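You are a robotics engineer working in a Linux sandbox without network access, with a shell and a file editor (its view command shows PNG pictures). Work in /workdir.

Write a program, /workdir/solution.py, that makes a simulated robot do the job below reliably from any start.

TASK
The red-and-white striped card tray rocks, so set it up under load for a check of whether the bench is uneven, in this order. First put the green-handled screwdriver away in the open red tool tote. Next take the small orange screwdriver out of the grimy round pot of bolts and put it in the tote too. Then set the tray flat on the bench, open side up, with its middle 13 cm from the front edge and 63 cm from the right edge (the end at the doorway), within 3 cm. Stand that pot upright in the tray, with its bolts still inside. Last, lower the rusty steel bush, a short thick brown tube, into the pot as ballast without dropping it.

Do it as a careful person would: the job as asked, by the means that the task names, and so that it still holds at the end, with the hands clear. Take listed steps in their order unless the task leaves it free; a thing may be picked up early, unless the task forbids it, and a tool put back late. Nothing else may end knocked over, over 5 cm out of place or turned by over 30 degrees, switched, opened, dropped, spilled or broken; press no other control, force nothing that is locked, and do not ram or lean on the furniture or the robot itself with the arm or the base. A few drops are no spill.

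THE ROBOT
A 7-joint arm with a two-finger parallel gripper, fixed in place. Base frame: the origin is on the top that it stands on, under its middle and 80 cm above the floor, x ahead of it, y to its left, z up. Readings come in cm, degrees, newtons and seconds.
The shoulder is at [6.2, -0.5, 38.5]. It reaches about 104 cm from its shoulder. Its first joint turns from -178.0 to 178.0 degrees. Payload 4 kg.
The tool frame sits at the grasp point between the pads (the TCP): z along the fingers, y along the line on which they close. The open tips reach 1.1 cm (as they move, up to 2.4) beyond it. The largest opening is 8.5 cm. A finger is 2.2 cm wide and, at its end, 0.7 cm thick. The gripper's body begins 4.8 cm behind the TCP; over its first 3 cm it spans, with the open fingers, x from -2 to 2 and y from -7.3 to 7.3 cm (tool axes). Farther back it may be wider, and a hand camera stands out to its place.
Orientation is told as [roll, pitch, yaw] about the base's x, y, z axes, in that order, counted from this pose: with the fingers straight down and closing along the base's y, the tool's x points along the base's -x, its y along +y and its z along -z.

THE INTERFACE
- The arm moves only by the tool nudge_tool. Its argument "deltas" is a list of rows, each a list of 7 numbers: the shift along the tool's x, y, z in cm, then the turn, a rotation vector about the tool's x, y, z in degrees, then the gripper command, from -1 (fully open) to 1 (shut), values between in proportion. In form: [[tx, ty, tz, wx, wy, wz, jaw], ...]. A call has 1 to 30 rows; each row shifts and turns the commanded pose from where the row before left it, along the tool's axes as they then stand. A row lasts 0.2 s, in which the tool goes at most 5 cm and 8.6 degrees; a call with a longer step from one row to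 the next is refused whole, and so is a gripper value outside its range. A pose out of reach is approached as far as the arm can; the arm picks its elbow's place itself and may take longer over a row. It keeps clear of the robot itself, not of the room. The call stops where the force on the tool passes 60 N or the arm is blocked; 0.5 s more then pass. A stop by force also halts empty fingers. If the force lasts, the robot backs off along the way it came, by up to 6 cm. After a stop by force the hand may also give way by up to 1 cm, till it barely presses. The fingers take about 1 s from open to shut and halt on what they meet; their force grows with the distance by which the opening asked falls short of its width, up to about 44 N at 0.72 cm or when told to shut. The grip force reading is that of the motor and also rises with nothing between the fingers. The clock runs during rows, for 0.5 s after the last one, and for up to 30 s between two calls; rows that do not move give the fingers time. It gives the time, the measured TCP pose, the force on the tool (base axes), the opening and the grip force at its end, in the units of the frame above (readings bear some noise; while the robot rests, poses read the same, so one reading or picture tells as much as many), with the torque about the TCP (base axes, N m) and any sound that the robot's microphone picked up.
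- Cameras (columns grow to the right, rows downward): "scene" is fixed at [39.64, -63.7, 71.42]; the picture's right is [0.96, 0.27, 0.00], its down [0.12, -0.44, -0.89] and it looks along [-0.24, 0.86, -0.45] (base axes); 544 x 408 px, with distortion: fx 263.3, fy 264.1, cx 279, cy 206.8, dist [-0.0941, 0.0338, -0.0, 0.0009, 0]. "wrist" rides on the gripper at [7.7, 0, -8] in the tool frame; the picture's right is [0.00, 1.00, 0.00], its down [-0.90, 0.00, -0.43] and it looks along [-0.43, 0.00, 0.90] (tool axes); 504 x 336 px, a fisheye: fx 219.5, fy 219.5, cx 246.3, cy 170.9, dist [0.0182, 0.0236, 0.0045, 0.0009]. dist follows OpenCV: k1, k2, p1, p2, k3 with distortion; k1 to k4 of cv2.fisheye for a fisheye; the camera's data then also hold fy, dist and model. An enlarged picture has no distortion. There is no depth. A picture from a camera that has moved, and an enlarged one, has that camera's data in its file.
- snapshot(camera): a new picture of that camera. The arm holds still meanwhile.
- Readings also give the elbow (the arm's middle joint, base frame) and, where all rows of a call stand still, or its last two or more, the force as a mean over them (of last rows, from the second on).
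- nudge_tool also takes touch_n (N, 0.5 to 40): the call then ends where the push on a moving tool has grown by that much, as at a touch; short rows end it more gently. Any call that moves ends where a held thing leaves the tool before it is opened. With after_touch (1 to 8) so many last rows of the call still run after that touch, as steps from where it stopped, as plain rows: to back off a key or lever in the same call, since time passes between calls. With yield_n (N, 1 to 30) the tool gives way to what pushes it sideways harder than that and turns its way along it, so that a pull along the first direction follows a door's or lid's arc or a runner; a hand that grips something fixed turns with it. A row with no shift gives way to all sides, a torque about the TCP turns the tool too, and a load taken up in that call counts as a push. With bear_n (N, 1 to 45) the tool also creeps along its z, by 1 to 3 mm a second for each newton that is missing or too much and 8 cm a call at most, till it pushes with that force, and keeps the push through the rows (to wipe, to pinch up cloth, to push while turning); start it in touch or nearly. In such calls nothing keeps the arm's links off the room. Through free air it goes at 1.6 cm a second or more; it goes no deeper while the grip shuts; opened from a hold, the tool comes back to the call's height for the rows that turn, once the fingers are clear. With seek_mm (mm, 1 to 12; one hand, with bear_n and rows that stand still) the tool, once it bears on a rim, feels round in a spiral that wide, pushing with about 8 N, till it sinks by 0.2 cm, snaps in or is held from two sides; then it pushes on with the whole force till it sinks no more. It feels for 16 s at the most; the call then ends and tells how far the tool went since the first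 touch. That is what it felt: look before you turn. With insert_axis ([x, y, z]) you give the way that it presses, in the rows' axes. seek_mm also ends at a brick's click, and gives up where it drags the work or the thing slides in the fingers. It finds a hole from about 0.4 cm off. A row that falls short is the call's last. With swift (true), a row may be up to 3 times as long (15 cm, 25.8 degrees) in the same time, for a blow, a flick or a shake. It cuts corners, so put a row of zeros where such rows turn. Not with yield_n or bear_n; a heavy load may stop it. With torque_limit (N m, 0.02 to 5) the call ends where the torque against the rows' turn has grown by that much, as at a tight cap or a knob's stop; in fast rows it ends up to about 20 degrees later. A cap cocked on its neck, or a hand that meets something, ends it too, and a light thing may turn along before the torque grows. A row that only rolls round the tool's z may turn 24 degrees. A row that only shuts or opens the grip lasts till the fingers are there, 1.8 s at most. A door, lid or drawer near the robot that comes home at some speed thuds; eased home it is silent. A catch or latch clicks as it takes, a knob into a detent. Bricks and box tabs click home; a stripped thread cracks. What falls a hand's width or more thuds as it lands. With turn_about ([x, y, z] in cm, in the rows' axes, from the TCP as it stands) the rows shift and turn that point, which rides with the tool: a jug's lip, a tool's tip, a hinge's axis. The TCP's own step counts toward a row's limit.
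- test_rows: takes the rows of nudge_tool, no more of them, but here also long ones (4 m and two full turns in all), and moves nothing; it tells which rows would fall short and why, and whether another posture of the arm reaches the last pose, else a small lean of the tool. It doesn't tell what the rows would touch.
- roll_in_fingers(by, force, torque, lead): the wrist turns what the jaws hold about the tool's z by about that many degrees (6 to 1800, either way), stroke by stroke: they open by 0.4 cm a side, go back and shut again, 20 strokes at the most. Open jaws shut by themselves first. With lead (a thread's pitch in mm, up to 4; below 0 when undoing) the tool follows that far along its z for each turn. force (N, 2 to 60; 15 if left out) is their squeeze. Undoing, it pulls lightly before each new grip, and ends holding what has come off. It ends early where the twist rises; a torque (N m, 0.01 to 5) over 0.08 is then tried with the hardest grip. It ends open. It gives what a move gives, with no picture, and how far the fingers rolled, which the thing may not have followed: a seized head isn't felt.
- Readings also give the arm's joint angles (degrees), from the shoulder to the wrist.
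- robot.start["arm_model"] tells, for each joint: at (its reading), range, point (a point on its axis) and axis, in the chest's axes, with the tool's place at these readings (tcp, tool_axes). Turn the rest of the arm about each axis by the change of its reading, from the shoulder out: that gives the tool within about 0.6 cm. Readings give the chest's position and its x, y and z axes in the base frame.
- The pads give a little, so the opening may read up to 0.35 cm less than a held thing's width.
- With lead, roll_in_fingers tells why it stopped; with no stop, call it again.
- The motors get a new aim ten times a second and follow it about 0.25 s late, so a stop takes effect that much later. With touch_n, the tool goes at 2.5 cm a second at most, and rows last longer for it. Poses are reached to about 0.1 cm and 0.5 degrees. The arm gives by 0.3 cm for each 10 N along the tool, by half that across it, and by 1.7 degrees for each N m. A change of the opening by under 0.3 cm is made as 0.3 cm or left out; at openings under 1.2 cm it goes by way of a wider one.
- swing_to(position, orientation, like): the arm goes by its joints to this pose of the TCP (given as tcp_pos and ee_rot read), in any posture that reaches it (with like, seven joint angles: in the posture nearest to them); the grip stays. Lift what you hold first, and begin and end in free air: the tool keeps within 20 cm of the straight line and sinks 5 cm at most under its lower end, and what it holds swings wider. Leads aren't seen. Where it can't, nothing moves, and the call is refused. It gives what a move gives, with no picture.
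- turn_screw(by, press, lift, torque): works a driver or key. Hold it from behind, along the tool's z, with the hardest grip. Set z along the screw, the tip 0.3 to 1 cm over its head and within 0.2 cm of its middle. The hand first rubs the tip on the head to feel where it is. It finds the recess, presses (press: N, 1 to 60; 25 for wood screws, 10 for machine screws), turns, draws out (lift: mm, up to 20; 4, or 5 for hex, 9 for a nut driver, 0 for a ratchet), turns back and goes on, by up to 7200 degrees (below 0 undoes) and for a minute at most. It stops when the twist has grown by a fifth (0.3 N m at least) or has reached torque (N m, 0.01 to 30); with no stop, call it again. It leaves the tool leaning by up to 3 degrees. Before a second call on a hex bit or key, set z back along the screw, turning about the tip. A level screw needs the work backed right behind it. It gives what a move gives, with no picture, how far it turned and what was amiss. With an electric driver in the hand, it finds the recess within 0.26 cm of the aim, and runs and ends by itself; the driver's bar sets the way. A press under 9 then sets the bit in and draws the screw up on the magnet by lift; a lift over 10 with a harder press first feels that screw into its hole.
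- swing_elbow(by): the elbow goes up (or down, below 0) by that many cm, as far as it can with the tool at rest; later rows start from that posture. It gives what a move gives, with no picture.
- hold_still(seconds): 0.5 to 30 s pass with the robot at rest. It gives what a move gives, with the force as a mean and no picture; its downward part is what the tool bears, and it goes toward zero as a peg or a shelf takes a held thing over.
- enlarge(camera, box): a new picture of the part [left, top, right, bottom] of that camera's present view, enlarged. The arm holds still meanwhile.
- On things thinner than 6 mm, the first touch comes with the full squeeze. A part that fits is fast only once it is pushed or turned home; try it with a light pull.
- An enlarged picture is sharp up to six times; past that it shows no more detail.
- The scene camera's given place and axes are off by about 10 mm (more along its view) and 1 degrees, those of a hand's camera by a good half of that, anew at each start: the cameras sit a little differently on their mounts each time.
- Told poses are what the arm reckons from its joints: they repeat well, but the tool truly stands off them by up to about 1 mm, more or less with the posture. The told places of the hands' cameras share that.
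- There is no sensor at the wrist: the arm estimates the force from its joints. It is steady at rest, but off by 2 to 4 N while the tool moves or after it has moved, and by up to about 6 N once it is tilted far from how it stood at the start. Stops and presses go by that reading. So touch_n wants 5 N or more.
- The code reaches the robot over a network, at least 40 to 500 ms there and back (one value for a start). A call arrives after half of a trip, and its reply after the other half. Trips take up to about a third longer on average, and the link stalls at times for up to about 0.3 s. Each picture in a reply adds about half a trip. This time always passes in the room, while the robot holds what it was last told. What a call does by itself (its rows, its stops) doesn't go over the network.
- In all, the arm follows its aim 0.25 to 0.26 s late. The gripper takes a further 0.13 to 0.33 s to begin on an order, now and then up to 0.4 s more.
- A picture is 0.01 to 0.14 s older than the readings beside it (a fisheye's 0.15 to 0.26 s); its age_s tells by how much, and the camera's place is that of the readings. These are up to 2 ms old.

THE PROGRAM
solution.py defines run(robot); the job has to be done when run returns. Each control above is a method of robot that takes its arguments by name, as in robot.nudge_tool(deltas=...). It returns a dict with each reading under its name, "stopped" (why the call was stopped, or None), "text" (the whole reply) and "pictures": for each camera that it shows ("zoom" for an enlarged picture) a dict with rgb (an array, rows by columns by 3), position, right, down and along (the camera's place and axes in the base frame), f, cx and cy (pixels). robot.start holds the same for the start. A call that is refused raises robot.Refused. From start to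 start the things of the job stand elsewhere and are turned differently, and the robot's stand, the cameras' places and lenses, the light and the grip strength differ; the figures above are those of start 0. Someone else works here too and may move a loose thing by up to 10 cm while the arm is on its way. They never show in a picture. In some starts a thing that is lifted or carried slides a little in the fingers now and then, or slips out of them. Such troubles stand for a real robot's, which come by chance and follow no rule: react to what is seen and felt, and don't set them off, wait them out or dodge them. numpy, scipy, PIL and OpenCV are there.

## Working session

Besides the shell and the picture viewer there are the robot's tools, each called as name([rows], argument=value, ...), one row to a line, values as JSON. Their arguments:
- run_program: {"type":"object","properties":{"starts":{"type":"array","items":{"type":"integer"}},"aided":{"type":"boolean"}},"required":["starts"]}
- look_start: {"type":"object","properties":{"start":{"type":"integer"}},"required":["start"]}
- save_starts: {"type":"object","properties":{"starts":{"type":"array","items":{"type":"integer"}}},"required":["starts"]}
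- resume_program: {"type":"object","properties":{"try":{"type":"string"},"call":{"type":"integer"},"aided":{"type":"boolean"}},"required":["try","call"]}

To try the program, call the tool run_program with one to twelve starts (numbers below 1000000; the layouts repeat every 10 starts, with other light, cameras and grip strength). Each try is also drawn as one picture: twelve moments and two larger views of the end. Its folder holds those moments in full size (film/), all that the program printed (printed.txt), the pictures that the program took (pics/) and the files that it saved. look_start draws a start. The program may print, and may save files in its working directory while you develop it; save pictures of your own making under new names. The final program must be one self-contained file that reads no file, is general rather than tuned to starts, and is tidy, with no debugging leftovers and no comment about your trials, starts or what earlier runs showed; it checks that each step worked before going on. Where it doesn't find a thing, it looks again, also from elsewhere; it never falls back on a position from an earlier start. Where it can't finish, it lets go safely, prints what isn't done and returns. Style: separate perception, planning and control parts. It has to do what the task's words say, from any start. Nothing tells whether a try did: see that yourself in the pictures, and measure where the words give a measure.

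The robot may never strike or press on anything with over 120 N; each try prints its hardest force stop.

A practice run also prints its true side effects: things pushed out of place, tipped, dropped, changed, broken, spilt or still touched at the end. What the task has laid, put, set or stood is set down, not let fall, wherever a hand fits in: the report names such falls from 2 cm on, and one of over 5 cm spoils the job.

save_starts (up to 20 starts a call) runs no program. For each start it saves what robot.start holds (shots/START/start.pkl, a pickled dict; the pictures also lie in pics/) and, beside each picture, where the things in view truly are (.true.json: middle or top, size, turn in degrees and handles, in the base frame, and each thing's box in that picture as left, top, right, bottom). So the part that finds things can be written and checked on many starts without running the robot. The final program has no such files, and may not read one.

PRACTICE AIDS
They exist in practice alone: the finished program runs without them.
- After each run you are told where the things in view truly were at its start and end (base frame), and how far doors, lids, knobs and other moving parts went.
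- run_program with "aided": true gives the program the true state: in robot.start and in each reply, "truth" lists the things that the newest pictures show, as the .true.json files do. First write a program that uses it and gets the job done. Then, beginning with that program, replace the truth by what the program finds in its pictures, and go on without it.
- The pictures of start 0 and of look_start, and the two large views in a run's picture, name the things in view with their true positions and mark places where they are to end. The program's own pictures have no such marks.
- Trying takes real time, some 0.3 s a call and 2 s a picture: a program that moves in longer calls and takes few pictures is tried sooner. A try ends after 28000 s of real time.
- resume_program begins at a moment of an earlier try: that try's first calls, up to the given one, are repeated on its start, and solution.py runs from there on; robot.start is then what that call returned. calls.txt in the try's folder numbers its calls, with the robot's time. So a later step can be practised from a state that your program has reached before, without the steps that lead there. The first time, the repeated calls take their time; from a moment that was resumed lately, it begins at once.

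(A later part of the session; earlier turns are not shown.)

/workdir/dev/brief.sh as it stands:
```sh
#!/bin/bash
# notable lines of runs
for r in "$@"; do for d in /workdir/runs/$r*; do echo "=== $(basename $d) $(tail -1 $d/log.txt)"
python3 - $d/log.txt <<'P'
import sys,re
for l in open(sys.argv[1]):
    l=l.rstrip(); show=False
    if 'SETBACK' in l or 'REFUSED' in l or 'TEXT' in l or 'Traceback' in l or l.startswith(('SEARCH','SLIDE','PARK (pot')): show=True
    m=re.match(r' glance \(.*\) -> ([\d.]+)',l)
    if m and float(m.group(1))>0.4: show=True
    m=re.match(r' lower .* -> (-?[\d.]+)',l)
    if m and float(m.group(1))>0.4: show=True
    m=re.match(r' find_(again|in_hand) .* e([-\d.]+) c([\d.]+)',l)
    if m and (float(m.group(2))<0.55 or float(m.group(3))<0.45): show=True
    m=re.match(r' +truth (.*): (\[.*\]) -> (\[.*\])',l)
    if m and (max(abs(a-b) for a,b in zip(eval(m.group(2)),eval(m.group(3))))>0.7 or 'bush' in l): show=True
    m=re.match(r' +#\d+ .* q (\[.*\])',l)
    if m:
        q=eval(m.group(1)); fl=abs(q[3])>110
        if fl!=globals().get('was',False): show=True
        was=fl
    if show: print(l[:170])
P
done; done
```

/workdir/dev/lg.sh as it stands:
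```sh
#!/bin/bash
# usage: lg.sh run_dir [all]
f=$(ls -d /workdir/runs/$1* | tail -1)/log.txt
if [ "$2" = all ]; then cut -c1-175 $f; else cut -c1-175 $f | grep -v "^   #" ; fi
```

run_program(starts=[300,301,302,303,304,305,306,307,308,309], aided=true)

```text
start 300: the program ran to its end; ended at 595 s after 338 calls; force stops 0; side effects: none; picture: runs/014_start300/film.png
truly, at the start (base frame, cm): green screwdriver middle [15.9, 23.0, 2.5], turned 135.0 degrees; open red tool tote middle [64.5, 65.7, 9.0], turned 53.0 degrees; small orange screwdriver middle [45.4, 38.2, 3.1], turned 60.0 degrees; striped card tray middle [23.0, 15.9, 1.1], turned 135.0 degrees; bench front strip top [32.5, 33.9, 0.0], turned 45.0 degrees; grimy bolt pot middle [45.3, 38.2, 3.3], turned 45.0 degrees; striped card tray top [23.0, 15.9, 0.2], turned 135.0 degrees; rusty steel bush middle [20.6, 32.7, 3.3], turned 156.0 degrees
truly, at the end (base frame, cm): green screwdriver middle [64.1, 64.7, 1.5], turned 111.0 degrees; open red tool tote middle [64.5, 65.7, 9.0], turned 53.0 degrees; striped card tray middle [32.2, 33.7, 1.0], turned 135.0 degrees; bench front strip top [32.5, 33.9, 0.0], turned 45.0 degrees; grimy bolt pot middle [32.4, 33.4, 3.7], turned 45.0 degrees; striped card tray top [32.2, 33.7, 0.2], turned 135.0 degrees; rusty steel bush middle [34.1, 33.7, 4.5], turned 150.0 degrees; dark bolt middle [31.2, 32.3, 1.5], turned 49.0 degrees; dark bolt middle [31.1, 34.6, 1.5], turned 43.0 degrees; dark bolt middle [32.6, 30.9, 1.5], turned 46.0 degrees; thread tape spool middle [31.5, 59.0, 1.3], turned 55.0 degrees; floral cloth middle [0.3, 45.3, 0.4], its own corners [[-1.2, 17.6, 0.1], [26.9, 48.1, 0.1], [2.6, 72.3, 0.1], [-26.3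, 41.2, 0.1]], 84% lying open; black knurled idle screw middle [30.0, 66.3, 11.2], turned -57.0 degrees; black-lidded gas reducer middle [23.7, 70.7, 5.8], turned -57.0 degrees; teal solenoid coil middle [39.4, 67.0, 2.5], turned 10.0 degrees
Setback: the steel bush isn't where it was
The job is done.

start 301: the program ran to its end; ended at 473 s after 266 calls; force stops 0; side effects: none; picture: runs/014_start301/film.png
truly, at the start (base frame, cm): green screwdriver middle [42.4, 9.4, 2.5], turned 90.0 degrees; open red tool tote middle [88.0, 1.0, 9.0], turned 0.0 degrees; small orange screwdriver middle [59.1, -5.0, 3.1], turned 15.0 degrees; striped card tray middle [42.4, -0.6, 1.1], turned 90.0 degrees; bench front strip top [47.0, 1.0, 0.0], turned 0.0 degrees; grimy bolt pot middle [59.0, -5.0, 3.3], turned 0.0 degrees; striped card tray top [42.4, -0.6, 0.2], turned 90.0 degrees; rusty steel bush middle [61.0, 5.5, 3.3], turned 165.0 degrees; dark bolt middle [57.5, -5.0, 1.2], turned 4.0 degrees; dark bolt middle [57.9, -6.8, 1.2], turned 0.0 degrees
truly, at the end (base frame, cm): green screwdriver middle [86.1, 0.8, 1.5], turned 60.0 degrees; open red tool tote middle [88.0, 1.0, 9.0], turned 0.0 degrees; small orange screwdriver middle [78.6, 1.2, 0.9], turned 14.0 degrees; striped card tray middle [47.2, 1.2, 1.0], turned 90.0 degrees; bench front strip top [47.0, 1.0, 0.0], turned 0.0 degrees; grimy bolt pot middle [47.4, 1.2, 3.7], turned 2.0 degrees; striped card tray top [47.2, 1.2, 0.2], turned 90.0 degrees; rusty steel bush middle [48.8, 0.3, 4.5], turned -149.0 degrees; dark bolt middle [47.6, 2.9, 1.5], turned -1.0 degrees; dark bolt middle [46.0, 1.1, 1.5], turned 4.0 degrees; dark bolt middle [46.0, -0.8, 1.5], turned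 4.0 degrees; thread tape spool middle [64.0, 19.5, 1.3], turned 10.0 degrees; floral cloth middle [32.2, 31.8, 0.4], its own corners [[11.6, 13.4, 0.1], [53.0, 14.9, 0.1], [53.0, 49.3, 0.1], [10.6, 47.7, 0.1]], 84% lying open; black knurled idle screw middle [68.0, 25.7, 11.2], turned -102.0 degrees; black-lidded gas reducer middle [66.7, 33.3, 5.8], turned -102.0 degrees; teal solenoid coil middle [75.2, 19.5, 2.5], turned -35.0 degrees
The job is done.

start 302: the program ran to its end; ended at 470 s after 268 calls; force stops 0; side effects: none; picture: runs/014_start302/film.png
truly, at the start (base frame, cm): green screwdriver middle [14.3, 25.7, 2.5], turned 135.0 degrees; open red tool tote middle [61.5, 62.9, 9.0], turned 45.0 degrees; small orange screwdriver middle [45.3, 38.2, 3.1], turned 60.0 degrees; striped card tray middle [21.4, 18.6, 1.1], turned 135.0 degrees; bench front strip top [32.5, 33.9, 0.0], turned 45.0 degrees; grimy bolt pot middle [45.3, 38.2, 3.3], turned 45.0 degrees; striped card tray top [21.4, 18.6, 0.2], turned 135.0 degrees; rusty steel bush middle [31.7, 47.5, 3.3], turned -135.0 degrees
truly, at the end (base frame, cm): green screwdriver middle [60.2, 62.1, 1.5], turned 108.0 degrees; open red tool tote middle [61.5, 62.9, 9.0], turned 45.0 degrees; striped card tray middle [31.6, 34.0, 1.0], turned 135.0 degrees; grimy bolt pot middle [31.6, 33.7, 3.7], turned 45.0 degrees; striped card tray top [31.6, 34.0, 0.2], turned 135.0 degrees; rusty steel bush middle [33.4, 34.1, 4.6], turned -132.0 degrees; dark bolt middle [30.4, 32.6, 1.5], turned 49.0 degrees; dark bolt middle [30.3, 34.9, 1.5], turned 43.0 degrees; dark bolt middle [31.8, 31.2, 1.5], turned 46.0 degrees; thread tape spool middle [31.5, 59.0, 1.3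], turned 55.0 degrees; floral cloth middle [0.3, 45.3, 0.4], its own corners [[-1.3, 17.6, 0.1], [26.9, 48.1, 0.1], [2.6, 72.3, 0.1], [-26.3, 41.2, 0.1]], 84% lying open; black knurled idle screw middle [30.0, 66.3, 11.2], turned -57.0 degrees; black-lidded gas reducer middle [23.7, 70.7, 5.8], turned -57.0 degrees; teal solenoid coil middle [39.3, 67.0, 2.5], turned 10.0 degrees
The job is done.

start 303: the program ran to its end; ended at 580 s after 310 calls; force stops 0; side effects: none; picture: runs/014_start303/film.png
truly, at the start (base frame, cm): green screwdriver middle [29.9, 5.8, 2.5], turned 90.0 degrees; open red tool tote middle [88.0, 1.0, 9.0], turned 0.0 degrees; small orange screwdriver middle [59.1, -5.0, 3.1], turned 15.0 degrees; striped card tray middle [29.9, -4.2, 1.1], turned 90.0 degrees; bench front strip top [47.0, 1.0, 0.0], turned 0.0 degrees; grimy bolt pot middle [59.0, -5.0, 3.3], turned 0.0 degrees; striped card tray top [29.9, -4.2, 0.2], turned 90.0 degrees; rusty steel bush middle [43.6, -3.7, 3.3], turned 136.0 degrees
truly, at the end (base frame, cm): green screwdriver middle [85.9, 1.0, 1.5], turned 64.0 degrees; open red tool tote middle [88.0, 1.0, 9.0], turned 0.0 degrees; striped card tray middle [47.2, 1.0, 1.0], turned 90.0 degrees; bench front strip top [47.0, 1.0, 0.0], turned 0.0 degrees; grimy bolt pot middle [47.5, 1.1, 3.7], turned 2.0 degrees; striped card tray top [47.2, 1.0, 0.2], turned 90.0 degrees; rusty steel bush middle [49.6, 0.8, 4.9], turned 101.0 degrees; dark bolt middle [47.6, 3.0, 1.6], turned -2.0 degrees; dark bolt middle [46.0, 1.1, 1.5], turned 5.0 degrees; dark bolt middle [46.5, -0.6, 1.6], turned 2.0 degrees; thread tape spool middle [64.0, 19.5, 1.3], turned 10.0 degrees; floral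 cloth middle [32.2, 31.8, 0.4], its own corners [[11.6, 13.4, 0.1], [53.0, 14.9, 0.1], [53.0, 49.3, 0.1], [10.6, 47.7, 0.1]], 84% lying open; black knurled idle screw middle [68.0, 25.7, 11.2], turned -102.0 degrees; black-lidded gas reducer middle [66.7, 33.3, 5.8], turned -102.0 degrees; teal solenoid coil middle [75.2, 19.5, 2.5], turned -35.0 degrees
The job is done.

start 304: the program ran to its end; ended at 531 s after 308 calls; force stops 0; side effects: none; picture: runs/014_start304/film.png
truly, at the start (base frame, cm): green screwdriver middle [14.8, 31.9, 2.5], turned 135.0 degrees; open red tool tote middle [61.5, 62.9, 9.0], turned 45.0 degrees; small orange screwdriver middle [45.3, 38.2, 3.1], turned 60.0 degrees; striped card tray middle [21.8, 24.8, 1.1], turned 135.0 degrees; bench front strip top [32.5, 33.9, 0.0], turned 45.0 degrees; grimy bolt pot middle [45.3, 38.2, 3.3], turned 45.0 degrees; striped card tray top [21.8, 24.8, 0.2], turned 135.0 degrees; rusty steel bush middle [31.9, 33.7, 3.3], turned 164.0 degrees; floral cloth middle [0.3, 45.3, 0.4], its own corners [[-1.3, 17.6, 0.1], [26.9, 48.1, 0.1], [2.6, 72.3, 0.1], [-26.3, 41.2, 0.1]], 84% lying open; black knurled idle screw middle [30.0, 66.3, 11.2], turned -57.0 degrees; black-lidded gas reducer middle [23.7, 70.7, 5.8], turned -57.0 degrees
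truly, at the end (base frame, cm): green screwdriver middle [60.3, 61.9, 1.5], turned 107.0 degrees; open red tool tote middle [61.5, 62.9, 9.0], turned 45.0 degrees; small orange screwdriver middle [54.1, 57.6, 0.9], turned 63.0 degrees; striped card tray middle [32.5, 33.8, 1.0], turned 135.0 degrees; bench front strip top [32.5, 33.9, 0.0], turned 45.0 degrees; grimy bolt pot middle [32.6, 33.5, 3.7], turned 45.0 degrees; striped card tray top [32.5, 33.8, 0.2], turned 135.0 degrees; rusty steel bush middle [34.2, 34.1, 4.5], turned 161.0 degrees; dark bolt middle [31.4, 32.4, 1.5], turned 49.0 degrees; dark bolt middle [31.2, 34.8, 1.5], turned 41.0 degrees; dark bolt middle [32.6, 31.1, 1.5], turned 49.0 degrees; thread tape spool middle [31.5, 59.0, 1.3], turned 55.0 degrees; floral cloth middle [0.3, 45.3, 0.4], its own corners [[-1.3, 17.6, 0.1], [26.9, 48.1, 0.1], [2.6, 72.3, 0.1], [-26.3, 41.2, 0.1]], 84% lying open; black knurled idle screw middle [30.0, 66.3, 11.2], turned -57.0 degrees; black-lidded gas reducer middle [23.7, 70.7, 5.8], turned -57.0 degrees; teal solenoid coil middle [39.3, 67.0, 2.5], turned 10.0 degrees
The job is done.

start 305: the program ran to its end; ended at 585 s after 310 calls; force stops 0; side effects: none; picture: runs/014_start305/film.png
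truly, at the start (base frame, cm): green screwdriver middle [33.2, 7.9, 2.5], turned 90.0 degrees; open red tool tote middle [93.2, -1.0, 9.0], turned 172.0 degrees; small orange screwdriver middle [59.1, -5.0, 3.1], turned 15.0 degrees; striped card tray middle [33.2, -2.1, 1.1], turned 90.0 degrees; bench front strip top [47.0, 1.0, 0.0], turned 0.0 degrees; grimy bolt pot middle [59.0, -5.0, 3.3], turned 0.0 degrees; striped card tray top [33.2, -2.1, 0.2], turned 90.0 degrees; rusty steel bush middle [44.6, 8.8, 3.3], turned 115.0 degrees
truly, at the end (base frame, cm): green screwdriver middle [91.3, -0.8, 1.5], turned 53.0 degrees; open red tool tote middle [93.2, -1.0, 9.0], turned 172.0 degrees; small orange screwdriver middle [85.1, 1.9, 0.9], turned 10.0 degrees; striped card tray middle [47.3, 0.9, 1.0], turned 90.0 degrees; bench front strip top [47.0, 1.0, 0.0], turned 0.0 degrees; grimy bolt pot middle [47.5, 1.0, 3.7], turned 1.0 degrees; striped card tray top [47.3, 0.9, 0.2], turned 90.0 degrees; rusty steel bush middle [49.0, 0.0, 4.5], turned 104.0 degrees; dark bolt middle [47.6, 2.9, 1.5], turned -3.0 degrees; dark bolt middle [46.0, 1.0, 1.5], turned 4.0 degrees; dark bolt middle [46.1, -0.7, 1.5], turned 3.0 degrees; thread tape spool middle [64.0, 19.5, 1.3], turned 10.0 degrees; floral cloth middle [32.2, 31.8, 0.4], its own corners [[11.6, 13.4, 0.1], [53.0, 14.9, 0.1], [53.0, 49.3, 0.1], [10.6, 47.7, 0.1]], 84% lying open; black knurled idle screw middle [68.0, 25.7, 11.2], turned -102.0 degrees; black-lidded gas reducer middle [66.7, 33.3, 5.8], turned -102.0 degrees; teal solenoid coil middle [75.2, 19.5, 2.5], turned -35.0 degrees
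The job is done.

start 306: the program ran to its end; ended at 457 s after 270 calls; force stops 0; side effects: none; picture: runs/014_start306/film.png
truly, at the start (base frame, cm): green screwdriver middle [42.1, 5.5, 2.5], turned 90.0 degrees; open red tool tote middle [88.0, 1.0, 9.0], turned 0.0 degrees; small orange screwdriver middle [59.1, -5.0, 3.1], turned 15.0 degrees; striped card tray middle [42.1, -4.5, 1.1], turned 90.0 degrees; bench front strip top [47.0, 1.0, 0.0], turned 0.0 degrees; grimy bolt pot middle [59.0, -5.0, 3.3], turned 0.0 degrees; striped card tray top [42.1, -4.5, 0.2], turned 90.0 degrees; rusty steel bush middle [62.1, 7.9, 3.3], turned 150.0 degrees
truly, at the end (base frame, cm): green screwdriver middle [85.7, 1.1, 1.5], turned 62.0 degrees; open red tool tote middle [88.0, 1.0, 9.0], turned 0.0 degrees; striped card tray middle [47.1, 1.1, 1.0], turned 90.0 degrees; bench front strip top [47.0, 1.0, 0.0], turned 0.0 degrees; grimy bolt pot middle [47.4, 1.4, 3.7], turned 3.0 degrees; striped card tray top [47.1, 1.1, 0.2], turned 90.0 degrees; rusty steel bush middle [48.9, 0.7, 4.5], turned 119.0 degrees; dark bolt middle [47.5, 3.1, 1.5], turned 1.0 degrees; dark bolt middle [45.9, 1.3, 1.5], turned 6.0 degrees; dark bolt middle [46.2, -0.4, 1.5], turned 6.0 degrees; thread tape spool middle [64.0, 19.5, 1.3], turned 10.0 degrees; floral cloth middle [32.2, 31.8, 0.4], its own corners [[11.6, 13.4, 0.1], [53.0, 14.9, 0.1], [53.0, 49.3, 0.1], [10.6, 47.7, 0.1]], 84% lying open; black knurled idle screw middle [68.0, 25.7, 11.2], turned -102.0 degrees; black-lidded gas reducer middle [66.7, 33.3, 5.8], turned -102.0 degrees; teal solenoid coil middle [75.2, 19.5, 2.5], turned -35.0 degrees
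The job is done.

start 307: the program ran to its end; ended at 523 s after 305 calls; force stops 0; side effects: none; picture: runs/014_start307/film.png
truly, at the start (base frame, cm): green screwdriver middle [16.2, 23.8, 2.5], turned 135.0 degrees; open red tool tote middle [61.5, 62.9, 9.0], turned 45.0 degrees; small orange screwdriver middle [45.4, 38.2, 3.1], turned 60.0 degrees; striped card tray middle [23.3, 16.8, 1.1], turned 135.0 degrees; grimy bolt pot middle [45.3, 38.2, 3.3], turned 45.0 degrees; striped card tray top [23.3, 16.8, 0.2], turned 135.0 degrees; rusty steel bush middle [32.0, 34.9, 3.3], turned 87.0 degrees; black knurled idle screw middle [30.0, 66.3, 11.2], turned -57.0 degrees
truly, at the end (base frame, cm): green screwdriver middle [60.6, 62.1, 1.5], turned 106.0 degrees; open red tool tote middle [61.5, 62.9, 9.0], turned 45.0 degrees; small orange screwdriver middle [54.3, 57.3, 0.9], turned 62.0 degrees; striped card tray middle [32.3, 34.0, 1.0], turned 135.0 degrees; bench front strip top [32.5, 33.9, 0.0], turned 45.0 degrees; grimy bolt pot middle [32.5, 33.8, 3.7], turned 45.0 degrees; striped card tray top [32.3, 34.0, 0.2], turned 135.0 degrees; rusty steel bush middle [34.3, 34.9, 4.8], turned 113.0 degrees; dark bolt middle [31.3, 32.7, 1.5], turned 49.0 degrees; dark bolt middle [31.1, 35.1, 1.5], turned 42.0 degrees; dark bolt middle [32.8, 31.7, 1.5], turned 45.0 degrees; thread tape spool middle [31.5, 59.0, 1.3], turned 55.0 degrees; floral cloth middle [0.3, 45.3, 0.4], its own corners [[-1.2, 17.6, 0.1], [26.9, 48.1, 0.1], [2.6, 72.3, 0.1], [-26.3, 41.2, 0.1]], 84% lying open; black knurled idle screw middle [30.0, 66.3, 11.2], turned -57.0 degrees; black-lidded gas reducer middle [23.7, 70.7, 5.8], turned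 -57.0 degrees; teal solenoid coil middle [39.4, 67.0, 2.5], turned 10.0 degrees
The job is done.

start 308: the program ran to its end; ended at 602 s after 323 calls; force stops 0; side effects: pot bolt tipped; picture: runs/014_start308/film.png
truly, at the start (base frame, cm): green screwdriver middle [30.5, 8.9, 2.5], turned 90.0 degrees; open red tool tote middle [83.0, 1.0, 9.0], turned 0.0 degrees; small orange screwdriver middle [54.1, -5.0, 3.1], turned 15.0 degrees; striped card tray middle [30.5, -1.1, 1.1], turned 90.0 degrees; bench front strip top [42.0, 1.0, 0.0], turned 0.0 degrees; grimy bolt pot middle [54.0, -5.0, 3.3], turned 0.0 degrees; striped card tray top [30.5, -1.1, 0.2], turned 90.0 degrees; rusty steel bush middle [48.5, 3.7, 3.3], turned 3.0 degrees; dark bolt middle [52.5, -5.0, 1.2], turned 4.0 degrees; dark bolt middle [54.1, -3.3, 1.2], turned -3.0 degrees; dark bolt middle [52.9, -6.8, 1.2], turned 0.0 degrees; black knurled idle screw middle [63.0, 25.7, 11.2], turned -102.0 degrees
truly, at the end (base frame, cm): green screwdriver middle [81.4, 0.7, 1.5], turned 53.0 degrees; open red tool tote middle [83.0, 1.0, 9.0], turned 0.0 degrees; small orange screwdriver middle [82.3, 2.6, 1.9], turned 26.0 degrees; striped card tray middle [42.4, 1.1, 1.0], turned 90.0 degrees; bench front strip top [42.0, 1.0, 0.0], turned 0.0 degrees; grimy bolt pot middle [42.7, 1.3, 3.7], turned 0.0 degrees; striped card tray top [42.4, 1.1, 0.2], turned 90.0 degrees; rusty steel bush middle [44.4, 0.6, 4.5], turned 8.0 degrees; dark bolt middle [42.7, 3.1, 1.5], turned -3.0 degrees; dark bolt middle [40.9, 1.3, 1.5], turned 4.0 degrees; dark bolt middle [41.3, -0.8, 1.5], turned 1.0 degrees; thread tape spool middle [59.0, 19.5, 1.3], turned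 10.0 degrees; floral cloth middle [27.2, 31.8, 0.4], its own corners [[6.6, 13.4, 0.1], [48.0, 14.9, 0.1], [48.0, 49.3, 0.1], [5.6, 47.7, 0.1]], 84% lying open; black knurled idle screw middle [63.0, 25.7, 11.2], turned -102.0 degrees; black-lidded gas reducer middle [61.7, 33.3, 5.8], turned -102.0 degrees; teal solenoid coil middle [70.2, 19.5, 2.5], turned -35.0 degrees
The job is done.

start 309: the program ran to its end; ended at 478 s after 269 calls; force stops 0; side effects: none; picture: runs/014_start309/film.png
truly, at the start (base frame, cm): green screwdriver middle [40.6, 5.9, 2.5], turned 90.0 degrees; open red tool tote middle [94.7, -0.3, 9.0], turned 172.0 degrees; small orange screwdriver middle [59.1, -5.0, 3.1], turned 15.0 degrees; striped card tray middle [40.6, -4.1, 1.1], turned 90.0 degrees; bench front strip top [47.0, 1.0, 0.0], turned 0.0 degrees; grimy bolt pot middle [59.0, -5.0, 3.3], turned 0.0 degrees; striped card tray top [40.6, -4.1, 0.2], turned 90.0 degrees; rusty steel bush middle [56.1, 8.6, 3.3], turned -52.0 degrees
truly, at the end (base frame, cm): green screwdriver middle [92.4, 0.3, 1.5], turned 56.0 degrees; open red tool tote middle [94.7, -0.3, 9.0], turned 173.0 degrees; striped card tray middle [47.0, 1.3, 1.0], turned 89.0 degrees; bench front strip top [47.0, 1.0, 0.0], turned 0.0 degrees; grimy bolt pot middle [47.2, 1.4, 3.7], turned -2.0 degrees; striped card tray top [47.0, 1.3, 0.2], turned 89.0 degrees; rusty steel bush middle [48.8, 0.4, 4.5], turned -46.0 degrees; dark bolt middle [47.4, 3.2, 1.5], turned -4.0 degrees; dark bolt middle [45.6, 1.4, 1.5], turned 0.0 degrees; dark bolt middle [45.7, -0.5, 1.5], turned -1.0 degrees; thread tape spool middle [64.0, 19.5, 1.3], turned 10.0 degrees; floral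 cloth middle [32.2, 31.8, 0.4], its own corners [[11.6, 13.4, 0.1], [53.0, 14.9, 0.1], [53.0, 49.3, 0.1], [10.6, 47.7, 0.1]], 84% lying open; black knurled idle screw middle [68.0, 25.7, 11.2], turned -102.0 degrees; black-lidded gas reducer middle [66.7, 33.3, 5.8], turned -102.0 degrees; teal solenoid coil middle [75.2, 19.5, 2.5], turned -35.0 degrees
The job is done.
```

```bash
cd /workdir && dev/brief.sh 014 | grep -v "find_again \(green\|orange\)"; cat runs/014_start308/printed.txt; ls runs/014_start308
```

```text
=== 014_start300 real 1097 cpu 52
      truth rusty steel bush: [34.9, 47.2, 3.3] -> [40.3, 54.9, 3.3] yaw 143.0 tilt 0
 find_again steel bush v[47] [33.6  47.84  3.52  0.    0.    0.  ] e0.08 c0.66 s1.00 ERR [-6.7  -7.06  0.22] tyaw 143.0 ttilt 0/0 0.1s
!! SETBACK in glance: the steel bush isn't where it was
 lower (F([33.59 33.81  4.23] z[0. 0. 1.])) -> 0.86 0.0s
      truth rusty steel bush: [33.7, 33.8, 5.1] -> [34.1, 33.7, 4.5] yaw 150.0 tilt 18
=== 014_start301 real 891 cpu 40
 lower (F([48.6   0.61  4.19] z[0. 0. 1.])) -> 0.72 0.0s
      truth rusty steel bush: [48.7, 0.5, 5.0] -> [48.8, 0.3, 4.5] yaw -148.0 tilt 20
=== 014_start302 real 833 cpu 37
 lower (F([32.88 34.01  4.3 ] z[0. 0. 1.])) -> 0.92 0.0s
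      truth rusty steel bush: [32.9, 34.0, 5.0] -> [33.4, 34.1, 4.6] yaw -132.0 tilt 17
=== 014_start303 real 1040 cpu 42
 lower (F([48.8   0.77  4.23] z[0. 0. 1.])) -> 0.86 0.0s
      truth rusty steel bush: [48.9, 0.9, 5.1] -> [49.6, 0.8, 4.9] yaw 101.0 tilt 13
=== 014_start304 real 1052 cpu 45
      TEXT the arm was blocked (forearm on the robot's body); the commanded pose is now the measured one
 lower (F([33.66 34.19  4.14] z[0. 0. 1.])) -> 0.78 0.0s
      truth rusty steel bush: [33.8, 34.1, 5.0] -> [34.2, 34.1, 4.5] yaw 161.0 tilt 19
=== 014_start305 real 1060 cpu 44
 glance (orange screwdriver) -> 0.55 0.1s
 find_in_hand steel bush v[27] [58.15  8.51  4.63  0.1  -0.15 -0.05] e0.79 c0.41 s0.65 ERR [ 0.05 -0.09  0.03] tyaw 113.0 ttilt 0/0 0.2s
 lower (F([48.8   0.64  4.18] z[0. 0. 1.])) -> 0.79 0.0s
      truth rusty steel bush: [48.7, 0.6, 5.0] -> [49.0, 0.0, 4.5] yaw 104.0 tilt 19
=== 014_start306 real 836 cpu 41
 find_in_hand steel bush v[40] [62.16  7.95  4.56 -0.2   0.15  0.16] e0.63 c0.36 s0.73 ERR [0.06 0.05 0.06] tyaw 150.0 ttilt 0/0 0.3s
 lower (F([48.73  1.08  4.15] z[0. 0. 1.])) -> 0.78 0.0s
      truth rusty steel bush: [48.7, 1.0, 5.0] -> [48.9, 0.7, 4.5] yaw 120.0 tilt 19
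=== 014_start307 real 952 cpu 45
 find_in_hand steel bush v[27] [35.42 46.47  4.43 -0.2   0.06  0.5 ] e0.83 c0.39 s0.67 ERR [-0.08  0.07 -0.07] tyaw 83.0 ttilt 0/0 0.2s
 lower (F([33.39 34.51  4.06] z[0. 0. 1.])) -> 0.84 0.0s
      truth rusty steel bush: [33.6, 34.5, 5.0] -> [34.3, 34.9, 4.8] yaw 113.0 tilt 12
=== 014_start308 real 1106 cpu 44
 glance (green screwdriver) -> 0.43 0.2s
 find_in_hand steel bush v[23] [48.42  3.71  4.43  0.    0.   -0.45] e0.78 c0.43 s0.74 ERR [-0.08  0.01  0.03] tyaw 3.0 ttilt 0/0 0.3s
 lower (F([43.92  1.01  4.17] z[0. 0. 1.])) -> 0.87 0.0s
      truth rusty steel bush: [44.1, 1.0, 5.1] -> [44.4, 0.6, 4.5] yaw 8.0 tilt 17
=== 014_start309 real 879 cpu 40
 glance (tool tote) -> 0.49 0.4s
 lower (F([48.41  0.76  4.04] z[0. 0. 1.])) -> 0.82 0.0s
      truth rusty steel bush: [48.5, 0.7, 5.1] -> [48.8, 0.4, 4.5] yaw -46.0 tilt 17
The job is done.
calls.txt
film
film.png
log.txt
pics
printed.txt
solution.py
views.pkl
```

```bash
cd /workdir && grep -n -B12 -A8 "blocked" runs/014_start304/log.txt | cut -c1-230; echo; dev/lg.sh 014_start308 | cut -c1-200 | tail -90
```

```text
1-SURVEY ()
2-SWING_OUT (74.96)
3:   #1 swing 0  t2.2 p[12.32, 44.47, 39.99] r[4.1, 0.1, -15.9] F[0.2, 2.0, 1.0] w8.51/0.0 q [17, -2, 88, 1, 71, 81] the arm was blocked (forearm on the robo 
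4:      TEXT the arm was blocked (forearm on the robot's body); the commanded pose is now the measured one
5-SWING_OUT (47.01)
6-   #4 swing 0  t8.8 p[40.87, 43.94, 45.01] r[0.2, 24.8, -133.0] F[0.7, 0.3, 0.5] w8.51/0.0 q [17, 2, 84, 2, 55, -6]  
7-   #7 nudge 18  t14.4 p[45.06, 26.83, 33.93] r[1.2, 26.0, -39.3] F[-0.1, 1.2, 0.2] w8.51/0.0 q [38, -33, 78, -5, 78, 112]  
8-   #8 swing 0  t16.3 p[45.04, 26.84, 33.95] r[1.1, 26.0, -39.4] F[1.7, 0.7, -0.6] w8.51/0.0 q [34, -3, 79, -22, 81, 126]  
9-   #11 nudge 18  t22.1 p[28.95, 30.52, 38.9] r[-0.4, 6.1, -130.3] F[2.0, 0.3, 1.1] w8.51/0.0 q [7, 19, 103, -3, 64, 0]  
10-   #14 nudge 16  t27.7 p[22.62, 45.34, 33.95] r[3.7, 25.5, 151.6] F[1.4, 0.6, 0.8] w8.51/0.1 q [35, 14, 76, 15, 82, -112]  
11-   #17 nudge 10  t31.7 p[32.47, 55.83, 34.61] r[-1.9, 40.0, -170.9] F[0.6, 0.4, 1.2] w8.51/0.1 q [35, 13, 83, 38, 53, -91]  
12-   #20 nudge 16  t37.1 p[54.12, 36.14, 34.69] r[5.8, 39.9, -86.9] F[-1.0, -0.3, 0.1] w8.51/0.0 q [57, -79, 88, 38, 45, 36]  

 find_in_hand steel bush v[24] [52.66  7.78  4.46 -0.1   0.05  0.35] e0.86 c0.51 s0.74 ERR [-0.04 -0.02 -0.04] tyaw 3.0 ttilt 1/0 0.2s
 in_hand (steel bush) -> F([ 0.02 -0.04  2.83] z[-0.  0. -1.]) 0.2s
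SET_DOWN (F([52.81  7.72  3.3 ] z[0. 0. 1.]))
 lower (F([52.81  7.72  3.3 ] z[0. 0. 1.])) -> 0.01 0.0s
LET_GO ()
LOCATE (card tray)
 find_tray card tray v[25, 26] [30.52 -1.08  0.   89.92  0.    0.  ] e0.84 c0.67 s1.00 ERR [ 0.02  0.02 -0.05] tyaw 90.0 ttilt 0/0 0.7s
 find_pot pot of bolts v[25, 26] None 0.0s
LOCATE (pot of bolts)
 find_pot pot of bolts v[27, 28] [53.95 -4.98  0.1   0.    0.    0.  ] e0.87 c0.98 s1.00 ERR [-0.05  0.02  0.1 ] tyaw 0.0 ttilt 0/0 0.6s
 find_standing_bush steel bush v[27, 28] [52.48  7.28  3.53  0.    0.    0.  ] e0.14 c0.35 s0.45 ERR [-0.32 -0.52  0.23] tyaw 4.0 ttilt 0/0 0.1s
 find_lying_bush steel bush v[27, 28] [53.99  7.97  2.4  19.9  90.    0.  ] e0.19 c0.34 s0.56 ERR [ 1.19  0.17 -0.9 ] tyaw 4.0 ttilt 0/90 0.1s
 find_bush_in_pot steel bush v[27, 28] None 1.8s
LOCATE (steel bush)
 find_standing_bush steel bush v[29, 30] [52.75  7.78  3.44  0.    0.    0.  ] e0.91 c0.94 s1.00 ERR [-0.05 -0.02  0.14] tyaw 4.0 ttilt 0/0 0.3s
SET_TRAY ()
 tray_goal ([41.81  1.12  0.  ]) -> ([41.81  1.12  0.   90.    0.    0.  ], ()) 0.1s
 transfer (card tray) -> (Grasp([35.85  1.41  3.17] z[ 0.  0. -1.] x[0. 1. 0.] c1.2), F([41.81  1.12  0.  ] z[0. 0. 1.])) 0.2s
TAKE_HOLD (card tray, Grasp([35.85  1.41  3.17] z[ 0.  0. -1.] x[0. 1. 0.] c1.2))
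 find_again card tray v[31] [30.56 -1.08  0.   90.03  0.    0.  ] e0.84 c0.77 s0.84 ERR [ 0.06  0.02 -0.05] tyaw 90.0 ttilt 0/0 0.3s
 glance (card tray) -> 0.04 0.3s
      truth in hand [-2.58 -5.24  2.16] at [30.6, -1.1, 2.2] tilt 0
CARRY (F([41.81  1.12  0.  ] z[0. 0. 1.]))
 find_in_hand card tray v[32] [30.58 -1.09  1.18 90.    0.06 -0.51] e0.80 c0.65 s0.51 ERR [-0.03  0.01 -0.07] tyaw 90.0 ttilt 0/1 0.2s
 in_hand (card tray) -> F([-2.56 -5.27  3.24] z[ 0.01 -0.01 -1.  ]) 0.2s
 find_in_hand card tray v[33] [41.84  1.05  1.19 89.9   0.56 -0.61] e0.82 c0.70 s0.53 ERR [ 0.03  0.06 -0.06] tyaw 90.0 ttilt 0/1 0.1s
 in_hand (card tray) -> F([-2.56 -5.27  3.24] z[ 0.01 -0.01 -1.  ]) 0.2s
SET_DOWN (F([41.81  1.12  0.  ] z[0. 0. 1.]))
 lower (F([41.81  1.12  0.  ] z[0. 0. 1.])) -> -0.01 0.0s
LET_GO ()
LOCATE (card tray)
 find_tray card tray v[34, 35] [41.86  1.09  0.   90.28  0.    0.  ] e0.78 c0.76 s1.00 ERR [ 0.06 -0.01 -0.05] tyaw 90.0 ttilt 0/0 0.7s
 find_pot pot of bolts v[34, 35] [53.9  -4.92  0.18  0.    0.    0.  ] e0.80 c0.80 s0.89 ERR [-0.1   0.08  0.18] tyaw 0.0 ttilt 0/0 0.3s
LOCATE (pot of bolts)
 find_pot pot of bolts v[36, 37] [53.93 -4.96  0.1   0.    0.    0.  ] e0.87 c0.97 s1.00 ERR [-0.07  0.04  0.1 ] tyaw 0.0 ttilt 0/0 0.6s
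 find_standing_bush steel bush v[36, 37] [52.53  7.36  3.33  0.    0.    0.  ] e0.17 c0.34 s0.44 ERR [-0.27 -0.44  0.03] tyaw 4.0 ttilt 0/0 0.1s
 find_lying_bush steel bush v[36, 37] [53.33  8.8   2.42 48.01 90.    0.  ] e0.27 c0.31 s0.60 ERR [ 0.53  1.   -0.88] tyaw 4.0 ttilt 0/90 0.2s
 find_bush_in_pot steel bush v[36, 37] None 1.8s
LOCATE (steel bush)
 find_standing_bush steel bush v[38, 39] [52.76  7.76  3.41  0.    0.    0.  ] e0.91 c0.90 s1.00 ERR [-0.04 -0.04  0.11] tyaw 4.0 ttilt 0/0 0.3s
STAND_POT ()
 transfer (pot of bolts) -> (Grasp([51.4  -0.59  6.12] z[ 0.  0. -1.] x[0.87 0.5  0.  ] c0.0), F([41.86  1.09  0.4 ] z[0. 0. 1.])) 0.4s
TAKE_HOLD (pot of bolts, Grasp([51.4  -0.59  6.12] z[ 0.  0. -1.] x[0.87 0.5  0.  ] c0.0))
 find_again pot of bolts v[40] [53.95 -4.93  0.1   0.    0.    0.  ] e0.84 c1.00 s0.85 ERR [-0.05  0.07  0.1 ] tyaw 0.0 ttilt 0/0 0.1s
 glance (pot of bolts) -> 0.04 0.1s
      truth in hand [-0.06  4.67  2.94] at [53.7, -4.7, 4.4] tilt 3
CARRY (F([41.86  1.09  0.4 ] z[0. 0. 1.]))
 find_in_hand pot of bolts v[41] [53.5  -4.93  2.93 -0.1   2.87  1.39] e0.78 c1.00 s0.62 ERR [-0.03 -0.41 -0.17] tyaw -1.0 ttilt 3/3 0.2s
 in_hand (pot of bolts) -> F([-0.33  4.82  6.47] z[ 0.03  0.04 -1.  ]) 0.2s
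 find_in_hand pot of bolts v[42] [53.57 -4.96  3.44 -0.12  2.51  1.05] e0.82 c1.00 s0.61 ERR [ 0.01 -0.42 -0.26] tyaw -1.0 ttilt 3/3 0.2s
 in_hand (pot of bolts) -> F([-0.3   4.87  6.55] z[ 0.02  0.03 -1.  ]) 0.2s
 find_in_hand pot of bolts v[43] [48.91 -2.51  3.61 -0.14  1.04  0.36] e0.85 c1.00 s0.61 ERR [-0.03 -0.43 -0.19] tyaw -1.0 ttilt 2/1 0.2s
 in_hand (pot of bolts) -> F([-0.3   4.88  6.53] z[ 0.02  0.03 -1.  ]) 0.2s
 find_in_hand pot of bolts v[44] [41.91  1.    3.45  0.23 -0.17 -0.4 ] e0.80 c1.00 s0.61 ERR [ 0.   -0.37 -0.25] tyaw 0.0 ttilt 1/0 0.2s
 in_hand (pot of bolts) -> F([-0.31  4.87  6.57] z[ 0.02  0.04 -1.  ]) 0.2s
 find_again card tray v[45] [41.86  1.08  0.   90.18  0.    0.  ] e0.88 c0.82 s0.42 ERR [ 0.06 -0.02 -0.05] tyaw 90.0 ttilt 0/0 0.3s
 glance (card tray) -> 0.01 0.3s
      truth striped card tray: [41.8, 1.1, 1.1] -> [42.3, 1.1, 1.1] yaw 90.0 tilt 0
 lower (F([42.56  1.08  0.4 ] z[0. 0. 1.])) -> -0.30 0.0s
LET_GO ()
LOCATE (card tray)
 find_tray card tray v[46, 47] [42.44  1.11  0.   89.53  0.    0.  ] e0.66 c0.58 s1.00 ERR [ 0.04  0.01 -0.05] tyaw 90.0 ttilt 0/0 0.5s
 find_pot pot of bolts v[46, 47] [42.57  1.4   0.48  0.    0.    0.  ] e0.85 c1.00 s1.00 ERR [-0.03  0.    0.08] tyaw 0.0 ttilt 0/0 0.3s
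 find_standing_bush steel bush v[46, 47] [52.74  7.78  3.31  0.    0.    0.  ] e0.91 c0.79 s1.00 ERR [-0.06 -0.02  0.01] tyaw 4.0 ttilt 0/0 0.1s
LOWER_BUSH ()
LOCATE (pot of bolts)
 find_pot pot of bolts v[48, 49] [42.57  1.39  0.47  0.    0.    0.  ] e0.87 c1.00 s1.00 ERR [-0.03 -0.01  0.07] tyaw 0.0 ttilt 0/0 0.6s
 transfer (steel bush) -> (Grasp([52.74  7.78  6.05] z[ 0.  0. -1.] x[ 0.97 -0.26  0.  ] c0.0), F([43.92  1.03  4.17] z[0. 0. 1.])) 0.9s
TAKE_HOLD (steel bush, Grasp([52.74  7.78  6.05] z[ 0.  0. -1.] x[ 0.97 -0.26  0.  ] c0.0))
 find_again steel bush v[50] [52.72  7.78  3.31  0.    0.    0.  ] e0.92 c0.72 s1.00 ERR [-0.08 -0.02  0.01] tyaw 4.0 ttilt 0/0 0.2s
 glance (steel bush) -> 0.02 0.2s
      truth in hand [0.14 0.03 2.86] at [52.8, 7.7, 4.4] tilt 0
CARRY (F([43.92  1.03  4.17] z[0. 0. 1.]))
 find_in_hand steel bush v[51] [52.66  7.78  4.42  0.    0.13  0.09] e0.84 c0.67 s0.66 ERR [-0.14  0.08  0.02] tyaw 7.0 ttilt 0/0 0.2s
 in_hand (steel bush) -> F([-0.01  0.01  2.81] z[ 0. -0. -1.]) 0.2s
 find_in_hand steel bush v[52] [51.98  7.2  11.59 -0.    0.14 -0.17] e0.84 c1.00 s0.66 ERR [-0.12  0.1  -0.01] tyaw 7.0 ttilt 0/0 0.2s
 in_hand (steel bush) -> F([-0.02  0.01  2.83] z[ 0.01 -0.   -1.  ]) 0.2s
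 find_in_hand steel bush v[53] [43.93  0.96 11.51 -0.1   0.06 -0.45] e0.85 c0.86 s0.67 ERR [-0.17  0.06 -0.09] tyaw 7.0 ttilt 0/0 0.2s
 in_hand (steel bush) -> F([-0.    0.01  2.87] z[ 0. -0. -1.]) 0.2s
 find_again pot of bolts v[54] [42.57  1.37  0.47  0.    0.    0.  ] e0.85 c1.00 s0.62 ERR [-0.03 -0.03  0.07] tyaw 0.0 ttilt 0/0 0.1s
 glance (pot of bolts) -> 0.02 0.1s
SET_DOWN (F([43.92  1.01  4.17] z[0. 0. 1.]))
 lower (F([43.92  1.01  4.17] z[0. 0. 1.])) -> 0.87 0.0s
LET_GO ()
      truth rusty steel bush: [44.1, 1.0, 5.1] -> [44.4, 0.6, 4.5] yaw 8.0 tilt 17
LOCATE (card tray)
 find_tray card tray v[55, 56] [42.42  1.17  0.   89.57  0.    0.  ] e0.64 c0.55 s1.00 ERR [0.02 0.07 0.05] tyaw 90.0 ttilt 0/0 0.5s
 find_pot pot of bolts v[55, 56] [42.57  1.35  0.48  0.    0.    0.  ] e0.86 c0.88 s1.00 ERR [-0.13  0.05  0.08] tyaw 0.0 ttilt 0/0 0.3s
 find_standing_bush steel bush v[55, 56] [45.    0.66  4.26  0.    0.    0.  ] e0.58 c0.76 s1.00 ERR [ 0.6   0.06 -0.24] tyaw 8.0 ttilt 17/0 0.1s
real 1106 cpu 44
```

```bash
cd /workdir && cat dev/bolts.py; python3 dev/bolts.py 014_start308 014_start303 014_start307 2>&1 | tail -60
```

```text
import sys,pickle,glob
for r in sys.argv[1:]:
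    d=sorted(glob.glob(f'/workdir/runs/{r}*'))[-1]; L=pickle.load(open(d+'/views.pkl','rb')); last=None; print(d)
    for i,l in enumerate(L):
        T=l['truth'] or []; pot=[t for t in T if t['name']=='grimy bolt pot']
        B=[t for t in T if t['name']=='dark bolt']
        if not pot or not B: continue
        p=pot[0]['centre']; s=sorted((t.get('id',''),[round(a-b,1) for a,b in zip(t['centre'],p)],t['yaw'],t['tilt']) for t in B)
        if s!=last: print(i,l['call'],'pot tilt',pot[0]['tilt'],[x[1:] for x in s])
        last=s
/workdir/runs/014_start308
0 3 pot tilt 0 [([-1.5, 0.0, -2.1], 4.0, 1), ([0.1, 1.7, -2.1], -3.0, 1)]
1 7 pot tilt 0 [([-1.5, 0.0, -2.1], 4.0, 1), ([-1.1, -1.8, -2.1], 0.0, 1), ([0.1, 1.7, -2.1], -3.0, 1)]
4 16 pot tilt 0 [([-1.5, 0.0, -2.1], 4.0, 1), ([0.1, 1.7, -2.1], -3.0, 1)]
5 20 pot tilt 0 [([-1.5, 0.0, -2.1], 4.0, 1), ([-1.1, -1.8, -2.1], 0.0, 1), ([0.1, 1.7, -2.1], -3.0, 1)]
15 114 pot tilt 0 [([0.1, 1.7, -2.1], -3.0, 1)]
16 131 pot tilt 0 [([-1.5, 0.0, -2.1], 4.0, 1), ([-1.1, -1.8, -2.1], 0.0, 1), ([0.1, 1.7, -2.1], -3.0, 1)]
17 134 pot tilt 0 [([-1.5, 0.0, -2.1], 4.0, 1), ([0.1, 1.7, -2.1], -3.0, 1)]
18 137 pot tilt 0 [([-1.5, 0.0, -2.1], 4.0, 1), ([-1.1, -1.8, -2.1], 0.0, 1), ([0.1, 1.7, -2.1], -3.0, 1)]
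41 243 pot tilt 3 [([-1.6, 0.1, -2.1], 3.0, 3), ([-1.2, -1.7, -2.2], -1.0, 3), ([0.1, 1.8, -2.1], -4.0, 3)]
42 247 pot tilt 3 [([-1.5, 0.1, -2.1], 3.0, 3), ([-1.2, -1.7, -2.2], -1.0, 3), ([0.1, 1.8, -2.1], -4.0, 3)]
43 253 pot tilt 2 [([-1.6, 0.1, -2.1], 3.0, 2), ([-1.2, -1.8, -2.2], -1.0, 2), ([0.1, 1.7, -2.1], -4.0, 2)]
44 258 pot tilt 1 [([-1.5, 0.1, -2.2], 3.0, 1), ([-1.1, -1.7, -2.2], -1.0, 1), ([0.1, 1.8, -2.1], -4.0, 1)]
46 273 pot tilt 0 [([-1.5, 0.0, -2.2], 3.0, 0), ([-1.0, -1.8, -2.2], 0.0, 0), ([0.2, 1.7, -2.2], -4.0, 0)]
55 319 pot tilt 0 [([-1.8, 0.0, -2.2], 4.0, 1), ([-1.4, -2.1, -2.2], 1.0, 59), ([0.0, 1.8, -2.2], -3.0, 1)]
/workdir/runs/014_start303
1 6 pot tilt 0 [([-1.5, 0.0, -2.1], 4.0, 1), ([-1.1, -1.8, -2.1], 0.0, 1), ([0.1, 1.7, -2.1], -3.0, 1)]
5 19 pot tilt 0 [([0.1, 1.7, -2.1], -3.0, 1)]
6 23 pot tilt 0 [([-1.5, 0.0, -2.1], 4.0, 1), ([-1.1, -1.8, -2.1], 0.0, 1), ([0.1, 1.7, -2.1], -3.0, 1)]
17 127 pot tilt 0 [([0.1, 1.7, -2.1], -3.0, 1)]
21 139 pot tilt 0 [([-1.5, 0.0, -2.1], 4.0, 1), ([-1.1, -1.8, -2.1], 0.0, 1), ([0.1, 1.7, -2.1], -3.0, 1)]
23 145 pot tilt 0 [([-1.5, 0.0, -2.1], 4.0, 1)]
24 148 pot tilt 0 [([-1.5, 0.0, -2.1], 4.0, 1), ([-1.1, -1.8, -2.1], 0.0, 1), ([0.1, 1.7, -2.1], -3.0, 1)]
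33 189 pot tilt 0 [([0.1, 1.7, -2.1], -3.0, 1)]
37 216 pot tilt 0 [([-1.5, 0.0, -2.1], 4.0, 1), ([-1.1, -1.8, -2.1], 0.0, 1), ([0.1, 1.7, -2.1], -3.0, 1)]
40 231 pot tilt 3 [([-1.6, 0.1, -2.0], 4.0, 4), ([-1.2, -1.8, -2.0], 0.0, 4), ([0.0, 1.7, -2.1], -3.0, 4)]
41 235 pot tilt 3 [([-1.7, 0.0, -2.0], 4.0, 4), ([-1.3, -1.8, -2.0], 0.0, 4), ([-0.1, 1.7, -2.1], -3.0, 4)]
42 241 pot tilt 2 [([-1.6, 0.0, -2.1], 4.0, 3), ([-1.2, -1.8, -2.1], 0.0, 3), ([0.0, 1.7, -2.2], -3.0, 3)]
43 246 pot tilt 1 [([-1.6, 0.1, -2.2], 4.0, 2), ([-1.2, -1.7, -2.2], 0.0, 2), ([0.0, 1.8, -2.2], -3.0, 2)]
45 260 pot tilt 0 [([-1.4, 0.0, -2.2], 5.0, 0), ([-1.0, -1.9, -2.2], 1.0, 0), ([0.2, 1.7, -2.2], -2.0, 0)]
52 292 pot tilt 0 [([-1.0, -1.9, -2.2], 1.0, 0), ([0.2, 1.7, -2.2], -2.0, 0)]
54 306 pot tilt 0 [([-1.5, 0.0, -2.2], 5.0, 1), ([-1.0, -1.7, -2.1], 2.0, 14), ([0.1, 1.9, -2.1], -2.0, 19)]
/workdir/runs/014_start307
1 6 pot tilt 0 [([-1.2, 1.2, -2.1], 42.0, 1), ([-1.1, -1.1, -2.1], 49.0, 1), ([0.5, -2.1, -2.1], 45.0, 1)]
5 19 pot tilt 0 [([-1.2, 1.2, -2.1], 42.0, 1), ([-1.1, -1.1, -2.1], 49.0, 1)]
6 23 pot tilt 0 [([-1.2, 1.2, -2.1], 42.0, 1), ([-1.1, -1.1, -2.1], 49.0, 1), ([0.5, -2.1, -2.1], 45.0, 1)]
21 140 pot tilt 0 [([-1.2, 1.2, -2.1], 42.0, 1), ([-1.1, -1.1, -2.1], 49.0, 1), ([0.4, -2.1, -2.1], 45.0, 1)]
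33 190 pot tilt 0 [([-1.2, 1.2, -2.1], 42.0, 1)]
37 217 pot tilt 0 [([-1.2, 1.2, -2.1], 42.0, 1), ([-1.1, -1.1, -2.1], 49.0, 1), ([0.4, -2.1, -2.1], 45.0, 1)]
40 234 pot tilt 3 [([-1.0, -1.1, -2.2], 49.0, 3), ([-1.0, 1.3, -2.2], 42.0, 3)]
41 238 pot tilt 3 [([-1.1, 1.3, -2.2], 42.0, 3), ([-1.0, -1.0, -2.2], 49.0, 3)]
42 243 pot tilt 1 [([-1.1, -1.0, -2.2], 49.0, 1), ([-1.1, 1.3, -2.2], 42.0, 1)]
44 257 pot tilt 0 [([-1.2, -1.1, -2.2], 49.0, 0), ([-1.2, 1.2, -2.2], 42.0, 0), ([0.4, -2.1, -2.2], 45.0, 0)]
50 284 pot tilt 0 [([-1.2, 1.2, -2.2], 42.0, 0)]
51 289 pot tilt 0 [([-1.2, 1.2, -2.2], 42.0, 0), ([0.4, -2.1, -2.2], 45.0, 0)]
53 302 pot tilt 0 [([-1.4, 1.3, -2.2], 42.0, 1), ([-1.2, -1.1, -2.2], 49.0, 1), ([0.3, -2.1, -2.2], 45.0, 1)]
```

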